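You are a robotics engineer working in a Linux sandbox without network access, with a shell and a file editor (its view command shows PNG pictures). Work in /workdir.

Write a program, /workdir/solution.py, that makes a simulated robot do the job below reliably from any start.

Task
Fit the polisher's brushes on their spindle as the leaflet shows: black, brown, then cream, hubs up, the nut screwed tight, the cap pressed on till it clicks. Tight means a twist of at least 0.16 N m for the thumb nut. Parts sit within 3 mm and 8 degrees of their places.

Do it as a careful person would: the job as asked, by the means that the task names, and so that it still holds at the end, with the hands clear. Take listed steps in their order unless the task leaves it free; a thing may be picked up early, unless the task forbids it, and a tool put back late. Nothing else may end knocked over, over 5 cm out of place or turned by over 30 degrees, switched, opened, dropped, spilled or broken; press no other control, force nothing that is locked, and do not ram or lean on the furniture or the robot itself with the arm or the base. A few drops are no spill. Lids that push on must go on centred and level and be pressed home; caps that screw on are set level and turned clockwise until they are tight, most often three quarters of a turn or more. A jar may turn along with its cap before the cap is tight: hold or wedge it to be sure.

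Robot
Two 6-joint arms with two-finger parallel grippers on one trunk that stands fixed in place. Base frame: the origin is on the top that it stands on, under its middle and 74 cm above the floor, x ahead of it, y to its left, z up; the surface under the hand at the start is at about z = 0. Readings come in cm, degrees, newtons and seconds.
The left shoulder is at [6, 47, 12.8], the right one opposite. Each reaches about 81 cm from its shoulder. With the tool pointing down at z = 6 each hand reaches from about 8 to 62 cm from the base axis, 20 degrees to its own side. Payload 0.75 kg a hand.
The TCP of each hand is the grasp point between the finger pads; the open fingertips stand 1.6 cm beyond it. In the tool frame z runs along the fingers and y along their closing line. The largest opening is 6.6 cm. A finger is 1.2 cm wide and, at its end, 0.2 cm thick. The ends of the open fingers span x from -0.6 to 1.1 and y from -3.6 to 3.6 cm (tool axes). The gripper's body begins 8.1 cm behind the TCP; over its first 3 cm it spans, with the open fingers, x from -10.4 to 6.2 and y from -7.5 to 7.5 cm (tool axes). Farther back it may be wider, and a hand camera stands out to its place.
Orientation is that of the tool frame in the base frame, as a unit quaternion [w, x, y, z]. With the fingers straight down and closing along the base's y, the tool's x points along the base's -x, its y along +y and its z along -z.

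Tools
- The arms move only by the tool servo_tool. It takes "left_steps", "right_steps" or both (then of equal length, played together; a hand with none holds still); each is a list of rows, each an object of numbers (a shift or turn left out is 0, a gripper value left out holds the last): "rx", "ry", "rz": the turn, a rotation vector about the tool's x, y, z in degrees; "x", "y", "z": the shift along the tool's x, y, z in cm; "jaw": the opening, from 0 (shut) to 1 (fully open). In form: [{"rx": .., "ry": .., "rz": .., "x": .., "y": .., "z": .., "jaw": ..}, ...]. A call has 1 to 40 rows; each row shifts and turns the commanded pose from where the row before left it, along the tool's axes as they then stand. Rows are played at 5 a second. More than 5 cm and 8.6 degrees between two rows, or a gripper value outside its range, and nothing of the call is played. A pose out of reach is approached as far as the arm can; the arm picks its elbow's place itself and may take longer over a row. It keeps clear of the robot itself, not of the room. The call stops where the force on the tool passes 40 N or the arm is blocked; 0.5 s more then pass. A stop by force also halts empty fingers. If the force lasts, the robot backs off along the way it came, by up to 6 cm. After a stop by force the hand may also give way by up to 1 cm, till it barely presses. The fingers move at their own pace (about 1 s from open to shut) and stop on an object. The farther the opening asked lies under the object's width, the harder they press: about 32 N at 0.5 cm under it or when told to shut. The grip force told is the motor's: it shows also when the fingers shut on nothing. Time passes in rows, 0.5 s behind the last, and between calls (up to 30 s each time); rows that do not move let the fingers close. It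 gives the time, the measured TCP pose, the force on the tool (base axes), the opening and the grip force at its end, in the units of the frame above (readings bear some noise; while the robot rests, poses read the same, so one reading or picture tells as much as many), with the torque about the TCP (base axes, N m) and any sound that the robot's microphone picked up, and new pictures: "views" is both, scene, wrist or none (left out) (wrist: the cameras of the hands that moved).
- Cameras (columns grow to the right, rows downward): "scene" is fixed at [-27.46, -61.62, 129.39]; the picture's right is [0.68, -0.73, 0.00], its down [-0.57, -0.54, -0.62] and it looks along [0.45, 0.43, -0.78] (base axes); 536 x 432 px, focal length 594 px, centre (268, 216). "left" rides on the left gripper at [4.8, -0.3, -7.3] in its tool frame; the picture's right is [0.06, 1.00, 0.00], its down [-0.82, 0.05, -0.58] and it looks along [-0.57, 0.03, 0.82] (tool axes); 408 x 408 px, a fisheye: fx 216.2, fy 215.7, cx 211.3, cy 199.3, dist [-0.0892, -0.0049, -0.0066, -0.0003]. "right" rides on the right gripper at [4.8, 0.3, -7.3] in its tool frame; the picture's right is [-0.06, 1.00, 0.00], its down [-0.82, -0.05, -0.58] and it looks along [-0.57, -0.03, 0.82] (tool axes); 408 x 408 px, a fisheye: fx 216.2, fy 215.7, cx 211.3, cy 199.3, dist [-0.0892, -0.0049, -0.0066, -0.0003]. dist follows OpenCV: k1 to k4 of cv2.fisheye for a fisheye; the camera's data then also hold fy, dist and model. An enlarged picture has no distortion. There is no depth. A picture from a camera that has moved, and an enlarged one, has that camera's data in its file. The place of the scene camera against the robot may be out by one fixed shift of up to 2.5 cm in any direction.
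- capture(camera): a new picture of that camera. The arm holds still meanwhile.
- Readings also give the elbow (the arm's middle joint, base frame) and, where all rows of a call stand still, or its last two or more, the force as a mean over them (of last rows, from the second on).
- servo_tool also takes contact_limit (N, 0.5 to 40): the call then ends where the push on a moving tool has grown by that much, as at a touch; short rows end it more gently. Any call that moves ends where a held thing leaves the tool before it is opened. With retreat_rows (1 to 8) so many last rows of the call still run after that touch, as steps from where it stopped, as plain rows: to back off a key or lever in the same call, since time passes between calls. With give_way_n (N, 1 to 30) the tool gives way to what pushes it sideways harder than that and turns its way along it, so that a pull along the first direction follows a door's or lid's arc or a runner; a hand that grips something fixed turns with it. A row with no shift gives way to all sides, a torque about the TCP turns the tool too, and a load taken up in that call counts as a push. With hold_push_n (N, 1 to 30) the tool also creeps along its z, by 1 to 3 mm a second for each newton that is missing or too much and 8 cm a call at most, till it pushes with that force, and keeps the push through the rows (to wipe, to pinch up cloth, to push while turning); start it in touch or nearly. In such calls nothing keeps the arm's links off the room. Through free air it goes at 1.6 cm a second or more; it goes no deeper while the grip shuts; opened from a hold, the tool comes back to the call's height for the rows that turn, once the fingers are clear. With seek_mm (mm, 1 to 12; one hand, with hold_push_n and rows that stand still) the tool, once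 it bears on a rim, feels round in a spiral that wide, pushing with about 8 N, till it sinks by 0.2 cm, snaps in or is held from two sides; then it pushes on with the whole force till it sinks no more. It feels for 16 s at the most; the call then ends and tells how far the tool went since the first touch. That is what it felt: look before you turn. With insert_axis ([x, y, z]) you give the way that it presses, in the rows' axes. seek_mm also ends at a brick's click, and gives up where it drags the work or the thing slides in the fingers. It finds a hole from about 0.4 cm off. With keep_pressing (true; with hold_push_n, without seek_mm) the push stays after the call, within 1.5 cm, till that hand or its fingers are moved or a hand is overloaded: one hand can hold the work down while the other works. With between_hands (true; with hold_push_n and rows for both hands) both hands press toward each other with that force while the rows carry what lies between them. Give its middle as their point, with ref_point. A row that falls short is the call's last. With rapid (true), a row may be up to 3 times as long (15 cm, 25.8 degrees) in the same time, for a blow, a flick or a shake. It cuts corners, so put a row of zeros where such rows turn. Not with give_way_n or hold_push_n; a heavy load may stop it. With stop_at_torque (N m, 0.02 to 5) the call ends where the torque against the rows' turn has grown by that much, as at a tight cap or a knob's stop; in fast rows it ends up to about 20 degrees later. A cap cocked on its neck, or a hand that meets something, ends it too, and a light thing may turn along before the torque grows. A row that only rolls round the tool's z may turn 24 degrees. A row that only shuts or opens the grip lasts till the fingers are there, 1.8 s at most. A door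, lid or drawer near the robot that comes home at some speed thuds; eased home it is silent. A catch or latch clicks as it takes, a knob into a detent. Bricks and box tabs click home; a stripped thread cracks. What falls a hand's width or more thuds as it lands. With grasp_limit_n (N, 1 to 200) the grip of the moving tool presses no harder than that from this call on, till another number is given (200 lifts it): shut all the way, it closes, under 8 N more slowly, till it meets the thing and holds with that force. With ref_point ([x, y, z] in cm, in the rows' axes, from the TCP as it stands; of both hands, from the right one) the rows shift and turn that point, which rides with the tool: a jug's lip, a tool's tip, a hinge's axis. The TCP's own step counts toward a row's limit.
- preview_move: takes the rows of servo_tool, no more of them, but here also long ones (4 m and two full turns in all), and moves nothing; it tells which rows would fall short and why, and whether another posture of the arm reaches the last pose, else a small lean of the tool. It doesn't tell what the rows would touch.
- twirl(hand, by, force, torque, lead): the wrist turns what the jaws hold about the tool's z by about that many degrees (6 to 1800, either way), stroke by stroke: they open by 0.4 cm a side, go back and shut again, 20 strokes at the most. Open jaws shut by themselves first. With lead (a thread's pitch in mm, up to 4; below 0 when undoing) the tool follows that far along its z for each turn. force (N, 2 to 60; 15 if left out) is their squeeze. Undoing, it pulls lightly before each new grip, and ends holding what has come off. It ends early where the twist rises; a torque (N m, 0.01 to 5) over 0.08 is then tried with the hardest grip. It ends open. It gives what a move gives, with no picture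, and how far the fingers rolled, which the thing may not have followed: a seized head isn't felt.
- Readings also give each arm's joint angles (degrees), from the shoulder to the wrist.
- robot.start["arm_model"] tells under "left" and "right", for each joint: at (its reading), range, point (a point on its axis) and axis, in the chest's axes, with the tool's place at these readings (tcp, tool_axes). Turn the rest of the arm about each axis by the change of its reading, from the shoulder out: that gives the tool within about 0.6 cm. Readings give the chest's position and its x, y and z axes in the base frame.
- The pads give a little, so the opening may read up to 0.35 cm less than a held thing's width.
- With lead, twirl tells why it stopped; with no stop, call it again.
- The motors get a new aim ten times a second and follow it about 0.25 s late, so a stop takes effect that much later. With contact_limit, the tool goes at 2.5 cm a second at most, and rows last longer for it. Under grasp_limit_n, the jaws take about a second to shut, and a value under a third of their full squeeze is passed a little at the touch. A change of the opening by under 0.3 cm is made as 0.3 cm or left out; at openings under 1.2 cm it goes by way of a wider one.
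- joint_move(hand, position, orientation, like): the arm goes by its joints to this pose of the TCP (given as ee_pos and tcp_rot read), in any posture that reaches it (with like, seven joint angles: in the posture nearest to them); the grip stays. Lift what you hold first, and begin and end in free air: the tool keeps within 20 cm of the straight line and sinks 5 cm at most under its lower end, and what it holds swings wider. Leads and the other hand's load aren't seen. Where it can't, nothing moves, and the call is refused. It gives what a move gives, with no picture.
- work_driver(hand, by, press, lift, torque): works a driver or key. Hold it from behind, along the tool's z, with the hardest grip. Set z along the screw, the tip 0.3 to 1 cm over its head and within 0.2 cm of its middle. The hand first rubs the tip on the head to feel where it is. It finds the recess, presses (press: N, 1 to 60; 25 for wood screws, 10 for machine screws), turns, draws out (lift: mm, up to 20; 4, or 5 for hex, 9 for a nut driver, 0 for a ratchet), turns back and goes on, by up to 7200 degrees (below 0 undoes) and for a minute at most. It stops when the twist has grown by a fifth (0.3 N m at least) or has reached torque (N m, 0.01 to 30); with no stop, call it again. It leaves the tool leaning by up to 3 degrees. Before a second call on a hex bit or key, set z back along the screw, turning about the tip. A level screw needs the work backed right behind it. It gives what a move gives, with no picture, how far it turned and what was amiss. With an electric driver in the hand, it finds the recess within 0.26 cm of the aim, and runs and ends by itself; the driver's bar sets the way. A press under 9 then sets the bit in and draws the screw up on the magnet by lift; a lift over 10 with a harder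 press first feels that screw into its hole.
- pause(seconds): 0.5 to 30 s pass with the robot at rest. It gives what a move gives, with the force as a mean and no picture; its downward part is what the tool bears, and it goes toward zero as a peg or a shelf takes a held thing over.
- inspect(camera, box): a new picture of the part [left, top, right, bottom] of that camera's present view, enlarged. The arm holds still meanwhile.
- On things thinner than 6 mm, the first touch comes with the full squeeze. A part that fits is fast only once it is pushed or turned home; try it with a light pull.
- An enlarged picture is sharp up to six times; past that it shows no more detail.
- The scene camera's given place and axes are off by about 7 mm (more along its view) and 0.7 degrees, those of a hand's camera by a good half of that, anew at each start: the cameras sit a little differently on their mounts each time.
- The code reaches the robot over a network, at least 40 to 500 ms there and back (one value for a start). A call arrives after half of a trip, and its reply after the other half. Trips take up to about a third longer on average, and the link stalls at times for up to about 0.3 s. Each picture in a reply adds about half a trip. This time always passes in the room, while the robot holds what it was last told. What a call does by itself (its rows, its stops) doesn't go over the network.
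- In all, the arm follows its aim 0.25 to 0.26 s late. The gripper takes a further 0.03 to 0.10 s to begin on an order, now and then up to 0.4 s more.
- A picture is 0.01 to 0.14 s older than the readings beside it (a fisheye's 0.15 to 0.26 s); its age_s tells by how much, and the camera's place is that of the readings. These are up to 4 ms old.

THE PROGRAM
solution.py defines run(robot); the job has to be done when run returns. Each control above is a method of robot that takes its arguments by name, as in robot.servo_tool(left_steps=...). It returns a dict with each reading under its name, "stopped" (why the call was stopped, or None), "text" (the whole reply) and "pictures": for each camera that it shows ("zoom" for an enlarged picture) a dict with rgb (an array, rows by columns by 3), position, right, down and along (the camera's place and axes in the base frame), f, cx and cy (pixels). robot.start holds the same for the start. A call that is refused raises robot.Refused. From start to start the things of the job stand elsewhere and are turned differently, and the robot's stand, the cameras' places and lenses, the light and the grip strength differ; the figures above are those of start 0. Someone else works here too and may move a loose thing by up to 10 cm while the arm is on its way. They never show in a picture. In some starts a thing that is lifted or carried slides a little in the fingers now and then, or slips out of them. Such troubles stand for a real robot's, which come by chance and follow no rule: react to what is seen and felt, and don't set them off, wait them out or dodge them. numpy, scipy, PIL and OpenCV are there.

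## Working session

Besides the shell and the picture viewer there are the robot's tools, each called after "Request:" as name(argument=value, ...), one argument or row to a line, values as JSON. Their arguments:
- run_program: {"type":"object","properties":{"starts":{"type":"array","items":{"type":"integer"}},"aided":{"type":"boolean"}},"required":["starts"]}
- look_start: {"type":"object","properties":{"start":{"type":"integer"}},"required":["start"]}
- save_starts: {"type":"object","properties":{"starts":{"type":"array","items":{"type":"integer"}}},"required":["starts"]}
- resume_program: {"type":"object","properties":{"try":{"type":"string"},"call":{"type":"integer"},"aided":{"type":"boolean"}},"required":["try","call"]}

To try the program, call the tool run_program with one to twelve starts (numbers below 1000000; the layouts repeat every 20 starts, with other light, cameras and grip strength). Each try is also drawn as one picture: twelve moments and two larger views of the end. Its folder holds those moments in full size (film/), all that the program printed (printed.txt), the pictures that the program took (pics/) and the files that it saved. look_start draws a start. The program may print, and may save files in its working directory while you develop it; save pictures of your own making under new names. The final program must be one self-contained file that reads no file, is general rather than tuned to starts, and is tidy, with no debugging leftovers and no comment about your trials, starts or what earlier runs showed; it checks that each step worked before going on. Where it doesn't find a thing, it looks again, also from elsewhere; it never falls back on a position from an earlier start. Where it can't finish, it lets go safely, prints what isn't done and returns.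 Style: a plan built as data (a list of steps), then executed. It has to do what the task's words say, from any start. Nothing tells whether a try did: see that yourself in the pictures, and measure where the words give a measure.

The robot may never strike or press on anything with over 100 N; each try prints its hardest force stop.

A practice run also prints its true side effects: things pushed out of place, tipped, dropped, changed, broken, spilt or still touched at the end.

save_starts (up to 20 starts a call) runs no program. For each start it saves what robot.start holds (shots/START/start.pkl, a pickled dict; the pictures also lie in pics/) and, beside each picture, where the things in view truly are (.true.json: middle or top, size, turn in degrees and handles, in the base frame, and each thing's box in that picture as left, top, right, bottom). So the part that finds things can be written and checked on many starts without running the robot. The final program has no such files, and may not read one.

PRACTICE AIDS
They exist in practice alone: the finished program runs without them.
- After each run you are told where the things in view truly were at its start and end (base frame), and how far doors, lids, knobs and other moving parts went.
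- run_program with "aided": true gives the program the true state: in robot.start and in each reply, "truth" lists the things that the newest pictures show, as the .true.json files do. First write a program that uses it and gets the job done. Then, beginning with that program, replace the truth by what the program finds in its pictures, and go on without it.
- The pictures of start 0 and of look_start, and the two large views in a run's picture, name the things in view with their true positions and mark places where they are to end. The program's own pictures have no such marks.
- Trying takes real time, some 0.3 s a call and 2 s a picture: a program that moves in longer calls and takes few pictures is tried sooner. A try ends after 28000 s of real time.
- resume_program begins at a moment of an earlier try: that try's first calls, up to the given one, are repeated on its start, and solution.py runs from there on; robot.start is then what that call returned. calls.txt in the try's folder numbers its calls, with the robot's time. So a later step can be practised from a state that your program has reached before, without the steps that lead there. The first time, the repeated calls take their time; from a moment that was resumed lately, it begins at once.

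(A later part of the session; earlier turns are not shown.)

```bash
cd /workdir && cat src/b_vision.py
```

```text
# ---------------------------------------------------------------- the parts
# radius, height: of the whole part. grip: the diameter that the fingers take; level: how high they take it.
# size, light, red, yellow: the range of its blob's radius and of its colour against the table's (log ratios).

Kind = namedtuple('Kind', 'name radius height grip level hexagon size light red yellow')
FLANGE = Kind('flange', 2.5, 0.9, 5.0, 0.95, True, (1.8, 2.8), (-0.35, 0.7), (0.03, 0.25), (-0.3, 0.02))
BLACK = Kind('black brush', 5.2, 3.6, 3.8, 3.3, True, (4.5, 5.9), (-3.0, -1.0), (0.0, 0.33), (-0.25, 0.15))
BROWN = Kind('brown brush', 5.2, 3.6, 3.8, 3.3, True, (4.5, 5.9), (-1.6, -0.4), (0.35, 0.95), (0.1, 0.6))
CREAM = Kind('cream brush', 5.2, 3.6, 3.8, 3.3, True, (4.5, 5.9), (-0.4, 0.5), (0.08, 0.38), (-0.1, 0.3))
SPACER = Kind('spacer', 1.5, 1.2, 3.0, 1.0, True, (1.3, 2.1), (-1.2, 0.1), (0.45, 2.0), (-0.25, 0.2))
BEARING = Kind('bearing', 1.52, 0.9, 3.0, 0.95, False, (0.85, 1.6), (-1.5, 0.1), (-0.3, 0.2), (-0.9, -0.1))
NUT = Kind('thumb nut', 1.7, 1.4, 3.4, 1.0, False, (1.3, 2.1), (-1.2, 0.4), (0.06, 0.6), (0.15, 1.6))
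CAP = Kind('cap', 0.93, 1.6, 1.9, 1.05, False, (0.6, 1.3), (-3.0, -0.95), (-0.4, 0.25), (-0.3, 0.4))
PLATE = Kind('spindle', 7.9, 0.35, 0.0, 0.0, False, (3.9, 5.1), (-1.5, -0.3), (0.22, 1.0), (-0.3, 0.02))
TIP = Kind('tip', 0.5, 21.8, 0.0, 0.0, False, None, None, None, None)
STACK = (FLANGE, BLACK, SPACER, BROWN, SPACER, CREAM, FLANGE, BEARING, NUT, CAP)
KINDS = (FLANGE, BLACK, BROWN, CREAM, SPACER, BEARING, NUT, CAP, PLATE)
BRUSHES = (BLACK, BROWN, CREAM)
ONE_WAY_UP = (*BRUSHES, CAP)
PLATE_SPANS = (4.5, 6.5)
SEAT = 3.0              # the height at which the stack begins
HEXAGON_TOP = 17.9      # where the shaft's six-sided length ends

# ---------------------------------------------------------------- pictures

CELL = 0.25
GRID = np.stack(np.broadcast_arrays(np.arange(-12, 84, CELL)[:, None], np.arange(-88, 88, CELL), 0.0), -1)


def circle(radius, height=0.0, count=36):
    angles = np.arange(count) * 2 * np.pi / count
    return np.stack([radius * np.cos(angles), radius * np.sin(angles), np.full(count, height)], 1)


def drums(kind):
    """A part as cylinders on its axis, each as (radius, bottom, top)."""
    if kind in BRUSHES:
        return [(5.15, 0.1, 2.2), (1.9, 2.2, kind.height)]
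    return [(kind.radius, 0.0, 1.15), (0.69, 1.15, kind.height)] if kind is CAP else [(kind.radius, 0.0, kind.height)]


def hull(kind, margin=0.0):
    return np.vstack([circle(radius + margin, end, 16) for radius, *ends in drums(kind) for end in ends])


def at_cells(field, points):
    """The values of a field over GRID under these points."""
    cells = np.rint((np.asarray(points)[..., :2] - GRID[0, 0, :2]) / CELL).astype(int)
    cells = np.clip(cells, 0, np.array(GRID.shape[:2]) - 1)
    return field[cells[..., 0], cells[..., 1]]


class View:
    """A picture, as its light, redness and yellowness, with its lens and its camera's pose."""

    def __init__(self, picture):
        red, green, blue = np.moveaxis(np.log(picture['rgb'] + 8.0).astype(np.float32), -1, 0)
        self.image = np.stack([(red + green + blue) / 3, red - green, green - blue], -1)
        axes = np.array([picture['right'], picture['down'], picture['along']]).T
        self.pose = pose_from(picture['position'], Rotation.from_matrix(axes))
        self.focal = np.array([picture['f'], picture.get('fy', picture['f'])])
        self.middle = np.array([picture['cx'], picture['cy']])
        self.lens = [*picture['dist'][::-1], 1.0] if picture.get('model') == 'fisheye' else None

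    def project(self, points):
        local = (np.asarray(points) - self.pose[:3, 3]) @ self.pose[:3, :3]
        if self.lens is None:
            return local[..., :2] / np.maximum(local[..., 2:], 1e-3) * self.focal + self.middle
        off = np.linalg.norm(local[..., :2], axis=-1, keepdims=True) + 1e-9
        angle = np.minimum(np.arctan2(off, local[..., 2:]), 1.35)
        return local[..., :2] / off * angle * np.polyval(self.lens, angle ** 2) * self.focal + self.middle

    def sample(self, points, image=None):
        """The picture's colours (or another image's values) at a table of points."""
        pixels = self.project(points).astype(np.float32)
        return cv2.remap(self.image if image is None else image, pixels, None, cv2.INTER_LINEAR)

    def blank(self, mask, points):
        """Clears a mask over the picture where the body that these points enclose shows."""
        cv2.fillConvexPoly(mask, cv2.convexHull(self.project(points).astype(np.int32)), 0)

    def ray(self, point):
        """The direction to a point, in the camera's axes."""
        local = (point - self.pose[:3, 3]) @ self.pose[:3, :3]
        return local / np.linalg.norm(local)


def smooth(field, width):
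    small = cv2.resize(field.astype(np.float32), None, fx=0.25, fy=0.25, interpolation=cv2.INTER_AREA)
    return cv2.resize(cv2.GaussianBlur(small, (0, 0), width / CELL / 4), field.shape[1::-1])


def from_above(view, clear):
    """Over GRID: the colour against the table's, which cells the view shows, and which are bare table."""
    points = GRID + UP
    colour = view.sample(points)
    way = view.pose[:3, 3] - points
    shown = (view.sample(points, clear) > 0.99) & (np.hypot(way[..., 0], way[..., 1]) < 1.5 * way[..., 2])
    likely = shown & (colour[..., 1] < -0.02) & (colour[..., 2] > 0) & (colour[..., 0] > 4)
    if likely.sum() < 400:
        return colour, shown & False, likely & False
    colour -= np.median(colour[likely], 0)
    table = shown & (abs(colour) < (0.6, 0.09, 0.15)).all(-1)
    for _ in range(2):
        local = colour - smooth(colour * table[..., None], 4) / (smooth(table, 4)[..., None] + 0.02)
        table = shown & (abs(local + (0.225, 0, 0)) < (0.375, 0.05, 0.12)).all(-1)
    return local, shown, table


def misfit(kind, shade):
    """How far a colour lies outside a part's range, in units of what shading may do to it."""
    low, high = np.transpose([kind.light, kind.red, kind.yellow])
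    return np.linalg.norm((shade - np.clip(shade, low, high)) / (0.6, 0.15, 0.2))


def find_blobs(colour, shown, table):
    """The round patches on the table that have the size and colour of a part, as (kind, place)."""
    labels, _ = ndimage.label(table | ~shown)
    solid = (labels == 0) | (np.bincount(labels.ravel()) < 3 / CELL ** 2)[labels]
    depth = cv2.GaussianBlur(cv2.distanceTransform(solid.astype(np.uint8), cv2.DIST_L2, cv2.DIST_MASK_PRECISE), (0, 0), 1)
    blobs = []
    for cell in np.argwhere((depth > 2) & (depth == ndimage.maximum_filter(depth, 7))):
        place, size = GRID[tuple(cell)], depth[tuple(cell)] * CELL
        if not at_cells(shown, place + circle(size + 0.7)).all():
            continue
        around = at_cells(table, place + circle(1.25 * size + 0.9)).mean()
        shade = np.median([at_cells(colour, place + circle(share * size)) for share in (0.5, 0.65, 0.8)], (0, 1))
        for kind in KINDS:
            low, high = np.transpose([kind.size, kind.light, kind.red, kind.yellow])
            if (np.all((low < [size, *shade]) & ([size, *shade] < high)) and around > (0.2 if kind is PLATE else 0.55)
                    and all(other is not kind or distance(spot, place) > size for other, spot in blobs)):
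                blobs.append((kind, place))
                break
    return blobs


# ---------------------------------------------------------------- fitting outlines to pictures
# An outline is a stack of short pieces of edge, each given by its two ends, with the part's foot at the origin.

def pieces(points):
    return np.stack([points[:-1], points[1:]], 1)


def rim(radius, height, facing=None):
    """A circular edge; with facing, only its half toward that side."""
    points = circle(radius, height, 288)
    edge = np.stack([points[::8], points[1::8]], 1)
    return edge if facing is None else edge[edge[:, 0, :2] @ facing[:2] > 0.15 * radius * np.linalg.norm(facing[:2])]


def polygon(spans, height):
    """A polygon's edge. spans: the distances of its sides from the middle."""
    normals = circle(1.0, count=len(spans))
    along = np.cross(UP, normals) * (np.roll(spans, 1) * math.tan(math.pi / len(spans)))[:, None]
    middles = normals * np.array(spans)[:, None] + height * UP
    return np.concatenate([pieces(np.linspace(middle - way, middle + way, 7)) for middle, way in zip(middles, 0.95 * along)])


def flanks(radius, bottom, top, facing, count=8):
    """The two sides of an upright cylinder."""
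    across = radius * np.cross(UP, facing) / np.linalg.norm(facing[:2])
    return np.concatenate([pieces(side * across + np.linspace(bottom, top, count + 1)[:, None] * UP) for side in (1, -1)])


def outline(kind, eye, bore=None, hub_only=False):
    """The edges of a part that show from the eye, which is given in the part's axes."""
    top = kind.height
    if kind is PLATE:
        return np.concatenate([polygon(PLATE_SPANS * 2, top), rim(1.25, SEAT)])
    if kind is TIP:
        return np.concatenate([rim(0.4, top), rim(0.5, top - 0.2, eye), flanks(0.5, 19.3, 21.4, eye), rim(0.5, 19.0, eye)])
    if kind is CAP:
        edges = [rim(0.69, top), rim(kind.radius, 0.0), flanks(kind.radius, 0.0, 0.9, eye), rim(0.525, 0.0)]
    else:
        face = top if eye[2] > top / 2 else 0.0
        edges = [rim(0.66 if kind.hexagon else 0.525, face) if bore is None else bore]
        edges += [rim(1.236, face), rim(0.785, face)] * (kind is BEARING) + [rim(1.88, face)] * (kind in BRUSHES and face < top)
        for radius, bottom, end in drums(kind)[-1 if hub_only else 0:]:
            edges += [rim(radius - 0.045, end), rim(radius, bottom + 0.045)]
            edges += [flanks(radius, bottom, end, eye, 4)] * bool(abs(eye[2]) < 0.4 * np.linalg.norm(eye[:2]))
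    edges = np.concatenate(edges)
    ways = eye - edges[:, :1]
    probes = edges[:, :1] + np.geomspace(0.15, 10.0, 24)[:, None] * ways / np.linalg.norm(ways, axis=-1, keepdims=True)
    hidden = [(np.hypot(probes[..., 0], probes[..., 1]) < radius - 0.01) & (bottom < probes[..., 2]) & (probes[..., 2] < end)
              for radius, bottom, end in drums(kind)]
    return edges[~np.any(hidden, (0, 2))]


def contrasts(view, edges, poses, blur):
    """For each pose and piece of edge: how much the picture changes across it and along it, within blur (cm)."""
    reach = max(blur * view.focal[0] / np.linalg.norm(poses[0, :3, 3] + edges.mean((0, 1)) @ poses[0, :3, :3].T - view.pose[:3, 3]), 1.0)
    image = cv2.GaussianBlur(view.image, (0, 0), 0.45 * reach)
    ends = view.project(edges.reshape(-1, 3) @ poses[:, :3, :3].transpose(0, 2, 1) + poses[:, None, :3, 3]).astype(np.float32)
    middles, along = (ends[:, 1::2] + ends[:, ::2]) / 2, ends[:, 1::2] - ends[:, ::2]
    along *= reach / (np.hypot(along[..., :1], along[..., 1:]) + 1e-6)
    changes = [cv2.remap(image, middles + way, None, cv2.INTER_LINEAR, borderMode=cv2.BORDER_REPLICATE)
               - cv2.remap(image, middles - way, None, cv2.INTER_LINEAR, borderMode=cv2.BORDER_REPLICATE)
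               for way in (along[..., ::-1] * np.float32([1, -1]), along)]
    return [np.sqrt(np.einsum('pec,pec->pe', change, change)) for change in changes]


def best_poses(looks, pose, moves, counts, blur):
    """Of the poses up to so many moves away, those that suit the pictures better than their neighbours, the best first."""
    steps = np.array(list(itertools.product(*(range(-count, count + 1) for count in counts)))) @ moves
    poses = pose @ pose_from(steps[:, :3], Rotation.from_rotvec(steps[:, 3:], degrees=True))
    scores = np.zeros(len(poses))
    for (view, edges), first in itertools.product(looks, range(0, len(poses), 2000)):
        across, along = contrasts(view, edges, poses[first:first + 2000], blur)
        scores[first:first + 2000] += (np.sqrt(across) - 0.5 * np.sqrt(along)).mean(1)
    peaks = scores == ndimage.maximum_filter(scores.reshape(2 * np.array(counts) + 1), 3).ravel()
    return poses[peaks][np.argsort(-scores[peaks])]


def fit(looks, pose, moves, blur, counts=None, tries=1):
    """Moves the pose till the edges lie on those in the pictures. Gives that pose, and how well they do (0 to 1).

    looks: pairs of a view and the edges that it should show.
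    moves: shifts and turns (degrees) in the pose's axes, each worth about blur (cm) in the picture.
    counts: how many of each to try at first, either way. tries: how many of the best to follow up.
    """
    view, edges = looks[0]
    pixel = np.linalg.norm(apply(pose, edges.mean((0, 1))) - view.pose[:3, 3]) / view.focal[0]
    moves, near, results = np.array(moves), [2 if len(moves) < 4 else 1] * len(moves), []
    for pose in best_poses(looks, pose, moves, counts or near, blur)[:tries]:
        share = 0.7
        while share * blur > (0.1 if len(looks) == 1 else 1.5) * pixel:
            pose = best_poses(looks, pose, share * moves, near, share * blur)[0]
            share *= 0.7
        across, along = np.hstack([np.vstack(contrasts(*look, pose[None], 2 * pixel)) for look in looks])
        results.append((pose, np.mean((across - along) / (across + along + 0.03))))
    return max(results, key=lambda result: result[1])


def look_of(view, kind, pose, **options):
    return view, outline(kind, eye_of(view, pose), **options)


def eye_of(view, pose):
    return apply(inv(pose), view.pose[:3, 3])


def level_moves(pose, size):
    return size * np.hstack([pose[:2, :3], np.zeros((2, 3))])


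def moves_toward(eye, kind, size):
    """Steps across and along the line of sight from a part's top to the eye, each worth size in the picture."""
    along = eye - kind.height * UP
    across = np.cross(UP, along) / np.linalg.norm(along[:2])
    steps = [across, np.cross(along, across) / np.linalg.norm(along), 1.4 * along / kind.grip]
    return size * np.hstack([steps, np.zeros((3, 3))])


def swing_move(axis, height, angle):
    """A turn (radians) about an axis that crosses the part's own at this height."""
    return np.r_[np.cross(height * UP, angle * axis), np.degrees(angle * axis)]


def fit_standing(view, kind, place):
    """The pose of a part that stands on the table near place."""
    eye = view.pose[:3, 3]
    pose = shift((eye + (place + UP - eye) * (eye[2] - min(kind.height, 2.4) / 2) / (eye[2] - 1)) * (1, 1, 0))
    blur, looks = 0.15 + 0.06 * kind.radius, [look_of(view, kind, pose)]
    if kind is PLATE:
        return fit(looks, pose, [*level_moves(pose, blur), 5 * np.eye(6)[5]], blur, (2, 2, 18), 3)[0]
    return fit(looks, pose, level_moves(pose, blur), blur)[0]


def fit_close(view, kind, pose):
    """The pose of a part from a close view and a guess, its height included, and how well it fits."""
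    looks = [look_of(view, kind, pose, hub_only=True)]
    pose = fit(looks, pose, level_moves(pose, 0.08), 0.08, (12, 12), 3)[0]
    return fit(looks, pose, moves_toward(eye_of(view, pose), kind, 0.02), 0.04)


def fit_tip(view, place, reach):
    """Where the spindle's tip shows, at most reach from above place, and how well it fits."""
    count, pose = round(reach / 0.06), shift(place)
    pose, quality = fit([look_of(view, TIP, pose)], pose, level_moves(pose, 0.06), 0.06, (count, count), 12)
    return apply(pose, TIP.height * UP), quality


def fit_held(view, kind, pose, closing):
    """The pose of a part in the fingers, from a guess, and how well it fits. It may have swung about their closing line."""
    def moves(size):
        return [*moves_toward(eye_of(view, pose), kind, size), swing_move(closing @ pose[:3, :3], kind.height, 2 * size / kind.grip)]

    bore, turns = None, []
    pose = fit([look_of(view, kind, pose, hub_only=True)], pose, moves(0.08), 0.08, (2, 12, 1, round(3.5 * kind.grip)), 6)[0]
    if kind.hexagon:
        bore, turns = polygon([0.625] * 6, kind.height), [1.5 * np.eye(6)[5]]
        pose = fit([(view, bore)], pose, [4 * np.eye(6)[5]], 0.04, (8,))[0]
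    return fit([look_of(view, kind, pose, bore=bore, hub_only=True)], pose, moves(0.02) + turns, 0.03)


def fit_height(view, kind, place, lowest, highest):
    """The height at which a part's foot shows on the spindle at place, and how well it fits."""
    pose = shift(place + (lowest + highest) / 2 * UP)
    eye = eye_of(view, pose)
    edges, across = outline(kind, eye, hub_only=True), moves_toward(eye, kind, 1.0)[0]
    behind_shaft = (edges[:, 0, :2] @ eye[:2] < 0) & (abs(edges[:, 0] @ across[:3]) < 0.8)
    pose, quality = fit([(view, edges[~behind_shaft])], pose, [0.06 * across, 0.08 * np.eye(6)[2]], 0.06,
                        (3, math.ceil((highest - lowest) / 0.16)), 4)
    return pose[2, 3], quality


def fit_fallen(views, kind, place, reach):
    """The pose of a part that has come to rest any way up within reach of place, and how well it fits."""
    def refined(pose, moves, *options):
        pose = fit([look_of(view, kind, pose) for view in views], pose, moves, blur, *options)[0]
        return pose, np.mean([fit([look_of(view, kind, pose)], pose, moves_toward(eye_of(view, pose), kind, 0.04)[:2], 0.06)[1]
                              for view in views])

    blur, results = 0.12 + 0.03 * kind.radius, []
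    rests = [(0, 0)] + [(heading, 90) for heading in range(0, 360 if kind in ONE_WAY_UP else 180, 15)]
    for heading, tilt in rests + [(0, 180)] * (kind in ONE_WAY_UP):
        pose = turn(2, math.radians(heading)) @ turn(1, math.radians(tilt)) @ shift(-kind.height / 2 * UP)
        pose = shift(place - apply(pose, hull(kind))[:, 2].min() * UP) @ pose
        results.append(refined(pose, level_moves(pose, blur), [math.ceil(reach / blur)] * 2, 2))
    swings = [swing_move(axis, kind.height / 2, blur / kind.radius) for axis in np.eye(3)[:2]]
    results.sort(key=lambda result: -result[1])
    leaning = [refined(pose, [*blur * np.eye(6)[:3], *swings], (2, 2, 2, 3, 3)) for pose, _ in results[:4]]
    return max([results[0]] + [(pose, quality - 0.08) for pose, quality in leaning], key=lambda result: result[1])
```

```bash
cd /workdir && cat src/c_arm.py
```

```text
# ---------------------------------------------------------------- an arm

GRIP = np.array([0.1, 0.0, 1.0])            # the point between the pads that takes a part
FINGERTIP = np.array([0.85, 0.0, 1.6])      # the fingertips' edge that is lowest when the tool leans
CAMERA = np.array([4.8, 0.0, -7.3])
OPEN = 6.6
CRUISE = 31.0                               # at this height the hand and its load pass over everything
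# How far the readings may be out: the joints (degrees), the arm's base and the camera (cm), the camera's axes (degrees).
ERROR_SPREAD = np.array([0.8, 0.4, 0.4, 2.5, 1.5, 2.5, 0.5, 0.3, 0.2, 0.3, 0.3, 0.5, 0.4, 0.4, 0.4])
JOINT_STEP = np.radians([3.5, 3.5, 4, 7, 7, 7])
JOINT_STILL = np.radians([0.06, 0.06, 0.1, 0.2, 0.15, 0.5])


class Trouble(Exception):
    """Something didn't go as it should."""


class Stopped(Trouble):
    """A move ended before its goal."""


def joint_line(start, end):
    count = max(1, math.ceil(np.max(abs(end - start) / JOINT_STEP)))
    return start + np.arange(1, count + 1)[:, None] / count * (end - start)


def rows_along(poses):
    """The rows that lead from the first of these poses through the others."""
    return [dict(zip(('x', 'y', 'z', 'rx', 'ry', 'rz'), map(float, [*(inv(a) @ b)[:3, 3], *angle_between(a, b)])))
            for a, b in zip(poses, poses[1:])]


class Arm:
    """Moves one hand by its true pose: the readings' errors and the joints' friction are allowed for."""

    def __init__(self, robot, side):
        self.robot, self.side, self.reply = robot, side, robot.start
        self.errors = np.zeros(len(ERROR_SPREAD))
        # How far each joint's aim has to lead it when it goes down and when it goes up, and which it did last.
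        self.slack = np.radians([[-0.2, -0.8, -0.4, -0.4, -0.3, -0.3], [0.2, 0.2, 0.4, 0.4, 0.2, 0.3]])
        self.rising = np.zeros(6, int)
        self.wide = self.tag(View(robot.start['pictures'][side]))
        self.clear = None
        self.sounds = []
        self.relax()

    def read(self, name):
        return np.array(self.reply[f'{self.side}_{name}'])

    def reading(self):
        return pose_from(self.read('ee_pos'), Rotation.from_quat(np.roll(self.read('tcp_rot'), -1)))

    def joints(self):
        return inverse(self.side, self.reading())

    def true_pose(self, joints):
        return shift(self.errors[6:9]) @ forward(self.side, joints + np.radians(self.errors[:6]))

    def pose(self):
        return self.true_pose(self.joints())

    def solve(self, poses):
        """The joint readings at which the tool truly has these poses."""
        return inverse(self.side, shift(-self.errors[6:9]) @ poses) - np.radians(self.errors[:6])

    def camera_pose(self, joints, mount):
        error = pose_from(CAMERA + self.errors[9:12], Rotation.from_rotvec(self.errors[12:], degrees=True))
        return self.true_pose(joints) @ error @ shift(-CAMERA) @ mount

    def tag(self, view):
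        """Notes how the arm stood for this view, and gives it its camera's true pose."""
        view.arm, view.joints, view.mount = self, self.joints(), inv(self.reading()) @ view.pose
        view.pose = self.camera_pose(view.joints, view.mount)
        return view

    def look(self):
        return self.tag(View(self.robot.capture(camera=self.side)['pictures'][self.side]))

    def close_up(self, point, radius):
        """An enlarged view of what lies within radius of a point."""
        self.wide.pose = self.camera_pose(self.joints(), self.wide.mount)
        size = self.wide.image.shape[0]
        half = np.clip(self.wide.focal[0] * radius / np.linalg.norm(point - self.wide.pose[:3, 3]), 34, 150)
        middle = np.clip(self.wide.project(point), half + 1, size - half - 1)
        box = [int(edge) for edge in (*(middle - half), *(middle + half))]
        return self.tag(View(self.robot.inspect(camera=self.side, box=box)['pictures']['zoom']))

    def relax(self):
        """Makes the pose where the arm stands its aim."""
        self.aim = self.reading()
        self.reply = self.robot.joint_move(hand=self.side, position=self.read('ee_pos').tolist(),
                                           orientation=self.read('tcp_rot').tolist(),
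                                           like=self.read('joint angles').tolist())

    def play(self, rows, **options):
        for first in range(0, len(rows), 40):
            self.reply = self.robot.servo_tool(**{f'{self.side}_steps': rows[first:first + 40]}, **options)
            self.sounds.append(str(self.reply.get('heard')))
            if self.reply['stopped'] or 'out of reach' in self.reply['text']:
                stop = Stopped(self.reply['stopped'] or 'a pose is out of reach')
                stop.torque = self.read('torque')
                self.relax()
                raise stop

    def steer(self, path, free=True, push=0.0, **options):
        """Goes through these joint angles. free: in the air, where a miss shows the friction. push: N downward."""
        last, aims = self.joints(), [self.aim]
        for joints in path:
            moving = abs(joints - last) > JOINT_STILL
            self.rising, last = np.where(moving, joints > last, self.rising), np.where(moving, joints, last)
            lead = self.slack[self.rising, range(6)] - push * jacobian(self.side, joints, GRIP)[2] / 100 / STIFFNESS
            aims.extend(line(aims[-1], forward(self.side, joints + lead), 4.5, 8.0))
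        self.aim = aims[-1]
        self.play(rows_along(aims) + [{'x': 0.0}], **options)
        if free:
            self.slack[self.rising, range(6)] += np.clip(0.5 * (path[-1] - self.joints()), -0.005, 0.005)

    def move(self, pose, step=2.0, **options):
        self.steer(self.solve(line(self.pose(), pose, step)), **options)

    def travel(self, pose):
        self.steer(joint_line(self.joints(), self.solve(pose)))

    def settle(self, pose, tolerance=0.1, tries=5):
        """Moves to a pose and corrects till the grip point is there. Gives what is left of the miss."""
        for _ in range(tries):
            self.move(pose, 1.0)
            miss = np.linalg.norm(apply(pose, GRIP) - apply(self.pose(), GRIP))
            if miss < tolerance:
                break
        return miss

    def overhead(self, pose):
        """The poses from this one up to cruising height: drawn in where the arm is too short, and not leaning back."""
        grip, shares = apply(pose, GRIP), np.linspace(0, 1, 9)[1:]
        outward = shift(grip) @ turn(2, math.radians(bearing(self.side, grip)))
        local = inv(outward) @ pose
        back = max(math.atan2(-local[0, 2], -local[2, 2]), 0.0)
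        poses = shift(shares[:, None] * max(CRUISE - grip[2], 0.0) * UP) @ outward @ turn(1, -shares * back) @ local
        wrists = poses[:, :3, 3] - HAND * poses[:, :3, 2] - SHOULDER[self.side]
        out = np.hypot(wrists[:, 0], wrists[:, 1])
        excess = np.maximum(out - np.sqrt(58.0 ** 2 - wrists[:, 2] ** 2), 0)
        return shift(-wrists * (1, 1, 0) * (excess / out)[:, None]) @ poses

    def rise(self):
        if apply(self.pose(), GRIP)[2] < CRUISE - 1.5:
            self.steer(self.solve(self.overhead(self.pose())))

    def come_down_to(self, pose):
        """Goes over everything to above this pose, and down to it."""
        self.rise()
        poses = self.overhead(pose)
        self.steer(np.vstack([joint_line(self.joints(), self.solve(poses[-1])), self.solve(poses[-2::-1]), self.solve(pose)]))

    def place_at(self, angle, reach, height):
        """A place by its bearing from the shoulder (degrees, outward positive), its reach and its height."""
        angle = math.radians(angle) * np.sign(SHOULDER[self.side][1])
        return np.array([*(SHOULDER[self.side][:2] + reach * np.array([math.cos(angle), math.sin(angle)])), height])

    def facing(self, place, swing, lean, point=GRIP):
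        """The tool at a place, leaning away from the shoulder but swung round by that many degrees."""
        return tool_pose(place, bearing(self.side, place) + swing, lean, point)

    def park(self):
        place = self.place_at(20, 28, CRUISE + 2)
        if np.linalg.norm(apply(self.pose(), GRIP) - place) > 2:
            self.come_down_to(self.facing(place, 0, 10))

    def nearest(self, pose):
        """This pose, or one like it that keeps within the joints' ranges."""
        return self.true_pose(np.clip(self.solve(pose), JOINT_LOW + 0.03, JOINT_HIGH - 0.03))

    def reaches(self, poses):
        joints = self.solve(poses)
        return np.all((JOINT_LOW < joints) & (joints < JOINT_HIGH)) and np.abs(np.diff(joints, axis=0)).max() < 0.8

    def allows(self, poses):
        """Whether the robot finds these poses clear of itself."""
        joints = self.solve(poses)
        path = np.vstack([np.linspace(self.joints(), joints[0], 12)[1:], joints[1:]])
        rows = rows_along([self.aim, *forward(self.side, path)])
        return 'every row is in reach' in self.robot.preview_move(**{f'{self.side}_steps': rows})['text']

    def open(self, width=OPEN):
        self.play([{'jaw': min(width / OPEN, 1.0)}])

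    def shut(self, force):
        self.play([{'jaw': 0.0}, {'x': 0.0}], grasp_limit_n=force)

    def holds(self, kind):
        return -0.45 < self.read('gripper_width') - kind.grip < 0.2 and self.read('gripper_force') > 3
```

```bash
cd /workdir && cat src/d_bench.py
```

```text
# ---------------------------------------------------------------- the bench

Sighting = namedtuple('Sighting', 'view kind ray')
# The poses of the tool and of the part, the direction in which the tool leaves, and all its poses on the way there.
Grasp = namedtuple('Grasp', 'pose part away way')
LEANS = (-40, 50)       # the gripper keeps off the table between these leans
LEVEL = 10              # up to this tilt a part counts as upright
# Boxes round the gripper's body in the tool's axes: the rail, the motor, two cameras and the wrist.
BODY = (((-2.5, 3.0), (-7.5, 7.5), (-10.2, -7.3)), ((-4.0, 2.0), (-3.2, 3.2), (-16.0, -8.5)),
        ((-11.0, -4.0), (-2.7, 2.7), (-13.7, -9.3)), ((3.0, 6.3), (-1.5, 1.5), (-9.6, -7.0)),
        ((-4.0, 4.0), (-4.0, 4.0), (-24.0, -16.0)))


def hand_points(opening):
    """Points that fill the gripper, in the tool's axes."""
    boxes = list(BODY)
    for z in np.linspace(1.6, -7.3, 12):
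        taper = min((1.6 - z) / 6.6, 1.0)
        for side in (1, -1):
            across = side * opening / 2, side * (opening / 2 + 0.3 + 2.0 * taper)
            boxes.append(((-0.4 - 2.6 * taper, 1.0 + 2.0 * taper), across, (z, z)))
    return np.array([point for box in boxes for point in itertools.product(
        *(np.linspace(a, b, math.ceil(abs(b - a) / 1.8) + 1) for a, b in box))])


def forearm_points(arm, poses):
    """Points on the forearm's underside at these poses of the tool."""
    links = chain(arm.side, arm.solve(poses))
    axis = np.linspace(links[2][:, :3, 3], links[4][:, :3, 3], 14)
    return axis[:, :, None] + np.vstack([circle(3.5, -2.5, 8), circle(1.5, -4.0, 4)])


def approach(pose, away):
    """The poses of the tool just short of a grasp, and back from there where it looks at the part."""
    near = shift(3.0 * away) @ pose
    return near, near @ shift(-5.0 * UP)


def flipped(kind, pose):
    return pose @ shift(kind.height * UP) @ turn(1, math.pi)


def grips_on(arm, kind, pose, leans):
    """The ways to take a part in this pose, as poses of the tool and the part, the best first."""
    swings = sorted(range(-152, 153, 8), key=abs)
    if tilt_of(pose) < LEVEL:
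        choices = sorted(itertools.product(swings, leans), key=lambda choice: abs(choice[0]) + 4 * abs(choice[1] - leans[0]))
        return [(arm.facing(apply(pose, kind.level * UP), swing, lean), pose) for swing, lean in choices]
    headings = heading_of(pose, 2) + np.array([0, 180]) if tilt_of(pose) < 180 - LEVEL else bearing(arm.side, pose[:3, 3]) + np.array(swings)
    lowest, grips = apply(pose, hull(kind))[:, 2].min() + 1.05, []
    for pose in [pose] + [flipped(kind, pose)] * (kind not in ONE_WAY_UP):
        point = np.maximum(apply(pose, kind.level * UP), (-np.inf, -np.inf, lowest))
        for lean, heading in itertools.product(range(LEANS[0], LEANS[1] + 1, 5), headings):
            tool = tool_pose(point, heading, lean, GRIP)
            slant = slant_of(inv(tool) @ pose)
            if abs(slant) < 62 or kind not in BRUSHES:
                grips.append((round(abs(slant - 5) / 4), tool, pose))
    return [grip[1:] for grip in sorted(grips, key=lambda grip: grip[0])]


def opening_for(kind):
    return min(kind.grip + 1.6, OPEN)


def seat_of(stack):
    """The height at which the next part sits on this stack."""
    return SEAT + sum(kind.height for kind in stack)


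def finger_mask(views):
    """Where the hand camera's picture shows the room rather than the open fingers."""
    light = np.exp(np.sort([view.image[..., 0] for view in views], 0)[-2])
    rows, columns = light.shape
    labels, _ = ndimage.label(light > 0.6 * np.median(light[rows // 8:rows // 3, columns // 3:-columns // 3]))
    room = labels == np.bincount(labels[labels > 0]).argmax()
    return cv2.erode(room.astype(np.float32), np.ones((5, 5)), borderValue=0)


def place_of(sighting):
    eye, way = sighting.view.pose[:3, 3], sighting.view.pose[:3, :3] @ sighting.ray
    return (eye + way * (sighting.kind.height - eye[2]) / way[2]) * (1, 1, 0)


def agreeing(sightings, kind, count, tolerance):
    """Up to count groups of sightings that put such a part at one place, each as (place, sightings)."""
    left, groups = [sighting for sighting in sightings if sighting.kind is kind], []
    while len(left) > 1 and len(groups) < count:
        places = np.array([place_of(sighting) for sighting in left])
        near = np.linalg.norm(places[:, None] - places, axis=-1) < tolerance
        members = near[near.sum(1).argmax()]
        if members.sum() < 2:
            break
        groups.append((np.median(places[members], 0), list(itertools.compress(left, members))))
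        left = list(itertools.compress(left, ~members))
    return groups


def calibrate(arms, views, groups):
    """Finds the arms' errors at which the sightings of each group meet in one point. Gives those points."""
    sightings = [(sighting, index) for index, (_, members) in enumerate(groups) for sighting in members]
    heights = np.array([members[0].kind.height for _, members in groups])
    count = len(arms) * len(ERROR_SPREAD)

    def misses(values):
        points, result = np.column_stack([values[count:].reshape(-1, 2), heights]), []
        for arm, errors in zip(arms, values[:count].reshape(len(arms), -1)):
            arm.errors = errors
            result.append(errors / ERROR_SPREAD)
            own = [(s.view.joints, s.view.mount, s.ray, points[index]) for s, index in sightings if s.view.arm is arm]
            if own:
                joints, mounts, rays, targets = map(np.array, zip(*own))
                cameras = arm.camera_pose(joints, mounts)
                ways = np.einsum('nij,ni->nj', cameras[:, :3, :3], targets - cameras[:, :3, 3])
                off = (ways / np.linalg.norm(ways, axis=1, keepdims=True) - rays) / 0.0014
                result.append((off * (1 + (off ** 2).sum(1, keepdims=True) / 4) ** -0.35).ravel())
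        return np.concatenate(result)

    best = least_squares(misses, np.concatenate([arm.errors for arm in arms] + [place[:2] for place, _ in groups])).x
    misses(best)
    for view in views:
        view.pose = view.arm.camera_pose(view.joints, view.mount)
    return np.column_stack([best[count:].reshape(-1, 2), 0 * heights])


class Part:
    """A loose part, its pose when it was last seen, and whether it is known to be there still."""

    def __init__(self, kind):
        self.kind, self.pose, self.found = kind, None, False

    @property
    def place(self):
        return apply(self.pose, self.kind.height / 2 * UP) * (1, 1, 0)


class Bench:
    """What is known of the table: the loose parts, the spindle with its stack, and the room left for a hand."""

    def __init__(self):
        self.loose = [Part(kind) for kind in STACK]
        self.stack = []
        self.spindle = None
        self.bare = np.zeros(GRID.shape[:2], bool)
        self.walls = None

    def missing(self):
        return [part for part in self.loose if not part.found]

    def others(self, part=None):
        return [other for other in self.loose if other.found and other is not part]

    def columns(self, stack):
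        """The spindle and its stack as cylinders, each as (radius, bottom, top)."""
        return [(3.6, 0.0, SEAT), (1.2, SEAT, TIP.height + 0.6)] + [
            (radius, seat_of(stack[:k]) + bottom, seat_of(stack[:k]) + top) for k, kind in enumerate(stack) for radius, bottom, top in drums(kind)]

    def scan(self, view):
        """Maps a view onto the table. Notes the bare table, and which parts have left their places."""
        clear, eye = view.arm.clear.copy(), view.pose[:3, 3]
        for radius, *ends in self.columns(self.stack)[1:] if self.spindle is not None else ():
            view.blank(clear, apply(self.spindle, np.vstack([circle(radius, end) for end in ends])))
        view.colour, view.shown, view.table = from_above(view, clear)
        self.bare |= view.table
        for part in self.others():
            ways = apply(part.pose, circle(0.55 * part.kind.radius, part.kind.height / 2)) - eye
            if at_cells(view.table, eye + ways * (1 - eye[2]) / np.minimum(ways[:, 2:], -1)).mean() > 0.7:
                part.found = False
        return view

    def sight(self, view):
        """The upright parts that a view shows on the table."""
        self.scan(view)
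        return [Sighting(view, kind, view.ray(fit_standing(view, kind, place)[:3, 3] + kind.height * UP))
                for kind, place in find_blobs(view.colour, view.shown, view.table)]

    def take_stock(self, sightings):
        """Gives the parts the places where such parts were seen."""
        for kind in set(STACK):
            parts = [part for part in self.loose if part.kind is kind]
            for part, (place, _) in zip(parts, agreeing(sightings, kind, len(parts), 1.2)):
                if all(distance(other.place, place) > kind.radius for other in self.others(part)):
                    part.pose, part.found = shift(place), True

    def strangers(self, views):
        """What these views show on the table that nothing known explains, as (place, reach, the parts that it may be)."""
        covered = []
        for view in views:
            clear = view.arm.clear.copy()
            for part in self.others():
                view.blank(clear, apply(part.pose, hull(part.kind, 0.3)))
            covered.append(view.shown & (view.sample(GRID + UP, clear) > 0.99))
        strange = (np.sum(covered, 0) > 1) & ~np.any([view.table for view in views], 0) & ndimage.binary_fill_holes(self.bare)
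        labels, count = ndimage.label(ndimage.binary_opening(strange & (self.heights(0.3, [], []) < 0), np.ones((3, 3))))
        results = []
        for cells in (labels == label for label in range(1, count + 1)):
            place, area = GRID[cells].mean(0), cells.sum() * CELL ** 2
            shade = np.median(np.vstack([view.colour[cells & seen] for view, seen in zip(views, covered)]), 0)
            misfits = {part: misfit(part.kind, shade) for part in self.missing() if 0.1 < area / (math.pi * part.kind.radius ** 2) < 4}
            parts = [part for part in misfits if misfits[part] < 1]
            if parts:
                reach = 0.8 + 0.6 * np.linalg.norm(GRID[cells] - place, axis=1).max()
                results.append((min(misfits.values()) - 0.001 * area, place, min(reach, 6.0), parts))
        return [result[1:] for result in sorted(results, key=lambda result: result[0])]

    def perches(self):
        """The level tops that a falling part may have landed on, as (place, reach, the parts that may be there)."""
        tops = [(apply(self.spindle, PLATE.height * UP), PLATE_SPANS[1])]
        columns = self.columns(self.stack)[2:]
        for k, (radius, _, top) in enumerate(columns):
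            if all(radius > above + 0.9 for above, _, _ in columns[k + 1:]) and radius > 2:
                tops.insert(0, (apply(self.spindle, top * UP), radius))
        tops += [(apply(part.pose, drums(part.kind)[0][2] * UP), part.kind.radius) for part in self.others() if part.kind in BRUSHES]
        return [(place, reach, self.missing()) for place, reach in tops]

    def map_walls(self):
        """Takes what is neither bare table nor a part for the leaflet or a wall, which lean away from the robot."""
        blocked = ~self.bare & (GRID[..., 0] > 20)
        for place, radius in [(part.place, part.kind.radius) for part in self.others()] + [(self.spindle[:3, 3], PLATE.radius)]:
            blocked &= np.linalg.norm(GRID - place, axis=-1) > radius + 0.5
        blocked = ndimage.binary_opening(blocked, np.ones((13, 13)))
        labels, _ = ndimage.label(blocked)
        blocked &= (np.bincount(labels.ravel()) > 150 / CELL ** 2)[labels]
        depth = np.cumsum(np.maximum.accumulate(blocked, 0), 0) * CELL
        self.walls = np.minimum(3.0 * depth, 27.0).astype(np.float32)

    def heights(self, margin, parts, stack):
        """Over GRID, how high a hand has to keep to stay margin clear of these parts and of all that is fixed."""
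        width = 2 * round((margin + 0.5) / CELL) + 1
        field = cv2.dilate(self.walls, cv2.getStructuringElement(cv2.MORPH_ELLIPSE, (width, width)))
        field[field == 0] = -1.0
        inside = (abs((GRID - self.spindle[:3, 3]) @ self.spindle[:3, :2]) < np.array(PLATE_SPANS) + margin).all(-1)
        field[inside] = np.maximum(field[inside], PLATE.height - 0.1)
        columns = [(np.zeros(3), 5.5, 60.0)] + [(shoulder, 10.0, 3.0) for shoulder in SHOULDER.values()]
        columns += [(self.spindle[:3, 3], radius, top) for radius, _, top in self.columns(stack)]
        columns += [(apply(self.spindle, (3.3 * i, 5.3 * j, 0)), 0.9, 1.0) for i in (1, -1) for j in (1, -1)]
        for part in parts:
            for radius, *ends in drums(part.kind):
                points = apply(part.pose, np.vstack([circle(radius, end) for end in ends]))
                columns.append((points.mean(0), radius, points[:, 2].max()))
        for place, radius, height in columns:
            inside = np.hypot(GRID[:, :1, 0] - place[0], GRID[:1, :, 1] - place[1]) < radius + margin
            field[inside] = np.maximum(field[inside], height + 0.6 * margin - 0.1)
        return field

    def grasps(self, arm, kind, pose, leans, others, stack, margins=(1.5, 0.9, 0.4, 0.0)):
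        """The grasps of a part in this pose that the arm can come to and leave, the best first."""
        hand, grips = hand_points(opening_for(kind)), grips_on(arm, kind, pose, leans)
        for margin in margins:
            field = self.heights(margin, others, stack)
            for tool, pose in grips:
                away = UP if tilt_of(pose) < LEVEL else -tool[:3, 2]
                near, back = approach(tool, away)
                if not arm.reaches(np.array([back, tool])):
                    continue
                way = np.array([*arm.overhead(back)[::-1], back, *line(back, near), *line(near, tool, 1.5)])
                if not arm.reaches(way):
                    continue
                load = apply(inv(tool) @ pose, hull(kind))
                points = [apply(step, hand) for step in way] + [apply(step, load) for step in way[:9]]
                points = np.vstack(points + [forearm_points(arm, way).reshape(-1, 3)])
                if np.all(points[:, 2] > at_cells(field, points)):
                    yield Grasp(tool, pose, away, way)

    def viewpoints(self, arm, place, offset):
        """Up to three poses at cruising height from which the hand's camera has a free view of a place, from different sides."""
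        field, hand, swings = self.heights(0.0, [], self.stack), hand_points(OPEN), []
        height = CRUISE + 8.0 - place[2]
        for swing, slope, lean in itertools.product(offset + np.array([0, 60, -60, 30, -30, 90, -90, 120, -120]), (25, 40, 10), (0, 15, 30)):
            heading = bearing(arm.side, place) + swing
            eye = place + apply(turn(2, math.radians(heading)), (-height * math.tan(math.radians(slope)), 0, height))
            pose = tool_pose(eye, heading, lean, CAMERA)
            points = np.vstack([np.linspace(place + 3 * UP, eye, 40), apply(pose, hand)])
            if (len(swings) < 3 and all(abs(swing - other) > 25 for other in swings) and -10 < slope - lean < 30
                    and arm.reaches(np.array([pose, pose])) and np.all((points[:, 2] > at_cells(field, points))[12:])
                    and arm.allows(pose[None])):
                swings.append(swing)
                yield pose

    def free_spots(self, kind, others, arms):
        """Bare places with room round them for this part that these arms reach with ease, the best first."""
        def room_in(cells):
            return ndimage.distance_transform_edt(np.pad(cells, 1))[1:-1:8, 1:-1:8].ravel() * CELL - kind.radius

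        places, room = GRID[::8, ::8].reshape(-1, 3), room_in(self.bare & (self.heights(0.0, others, STACK) < 0))
        reach = np.array([np.linalg.norm(places[:, :2] - SHOULDER[arm.side][:2], axis=1) for arm in arms])
        apart = np.linalg.norm(places - self.spindle[:3, 3], axis=1) - kind.radius
        score = (np.minimum(room, 5) + 0.2 * np.minimum(room_in(ndimage.binary_fill_holes(self.bare)), 16)
                 - 0.2 * abs(reach - 40).max(0) - 0.3 * np.maximum(14 - apart, 0) - 0.02 * apart)
        order = np.argsort(-score)
        return places[order[(room[order] > 1.2) & (reach[:, order].max(0) < 66)]]
```

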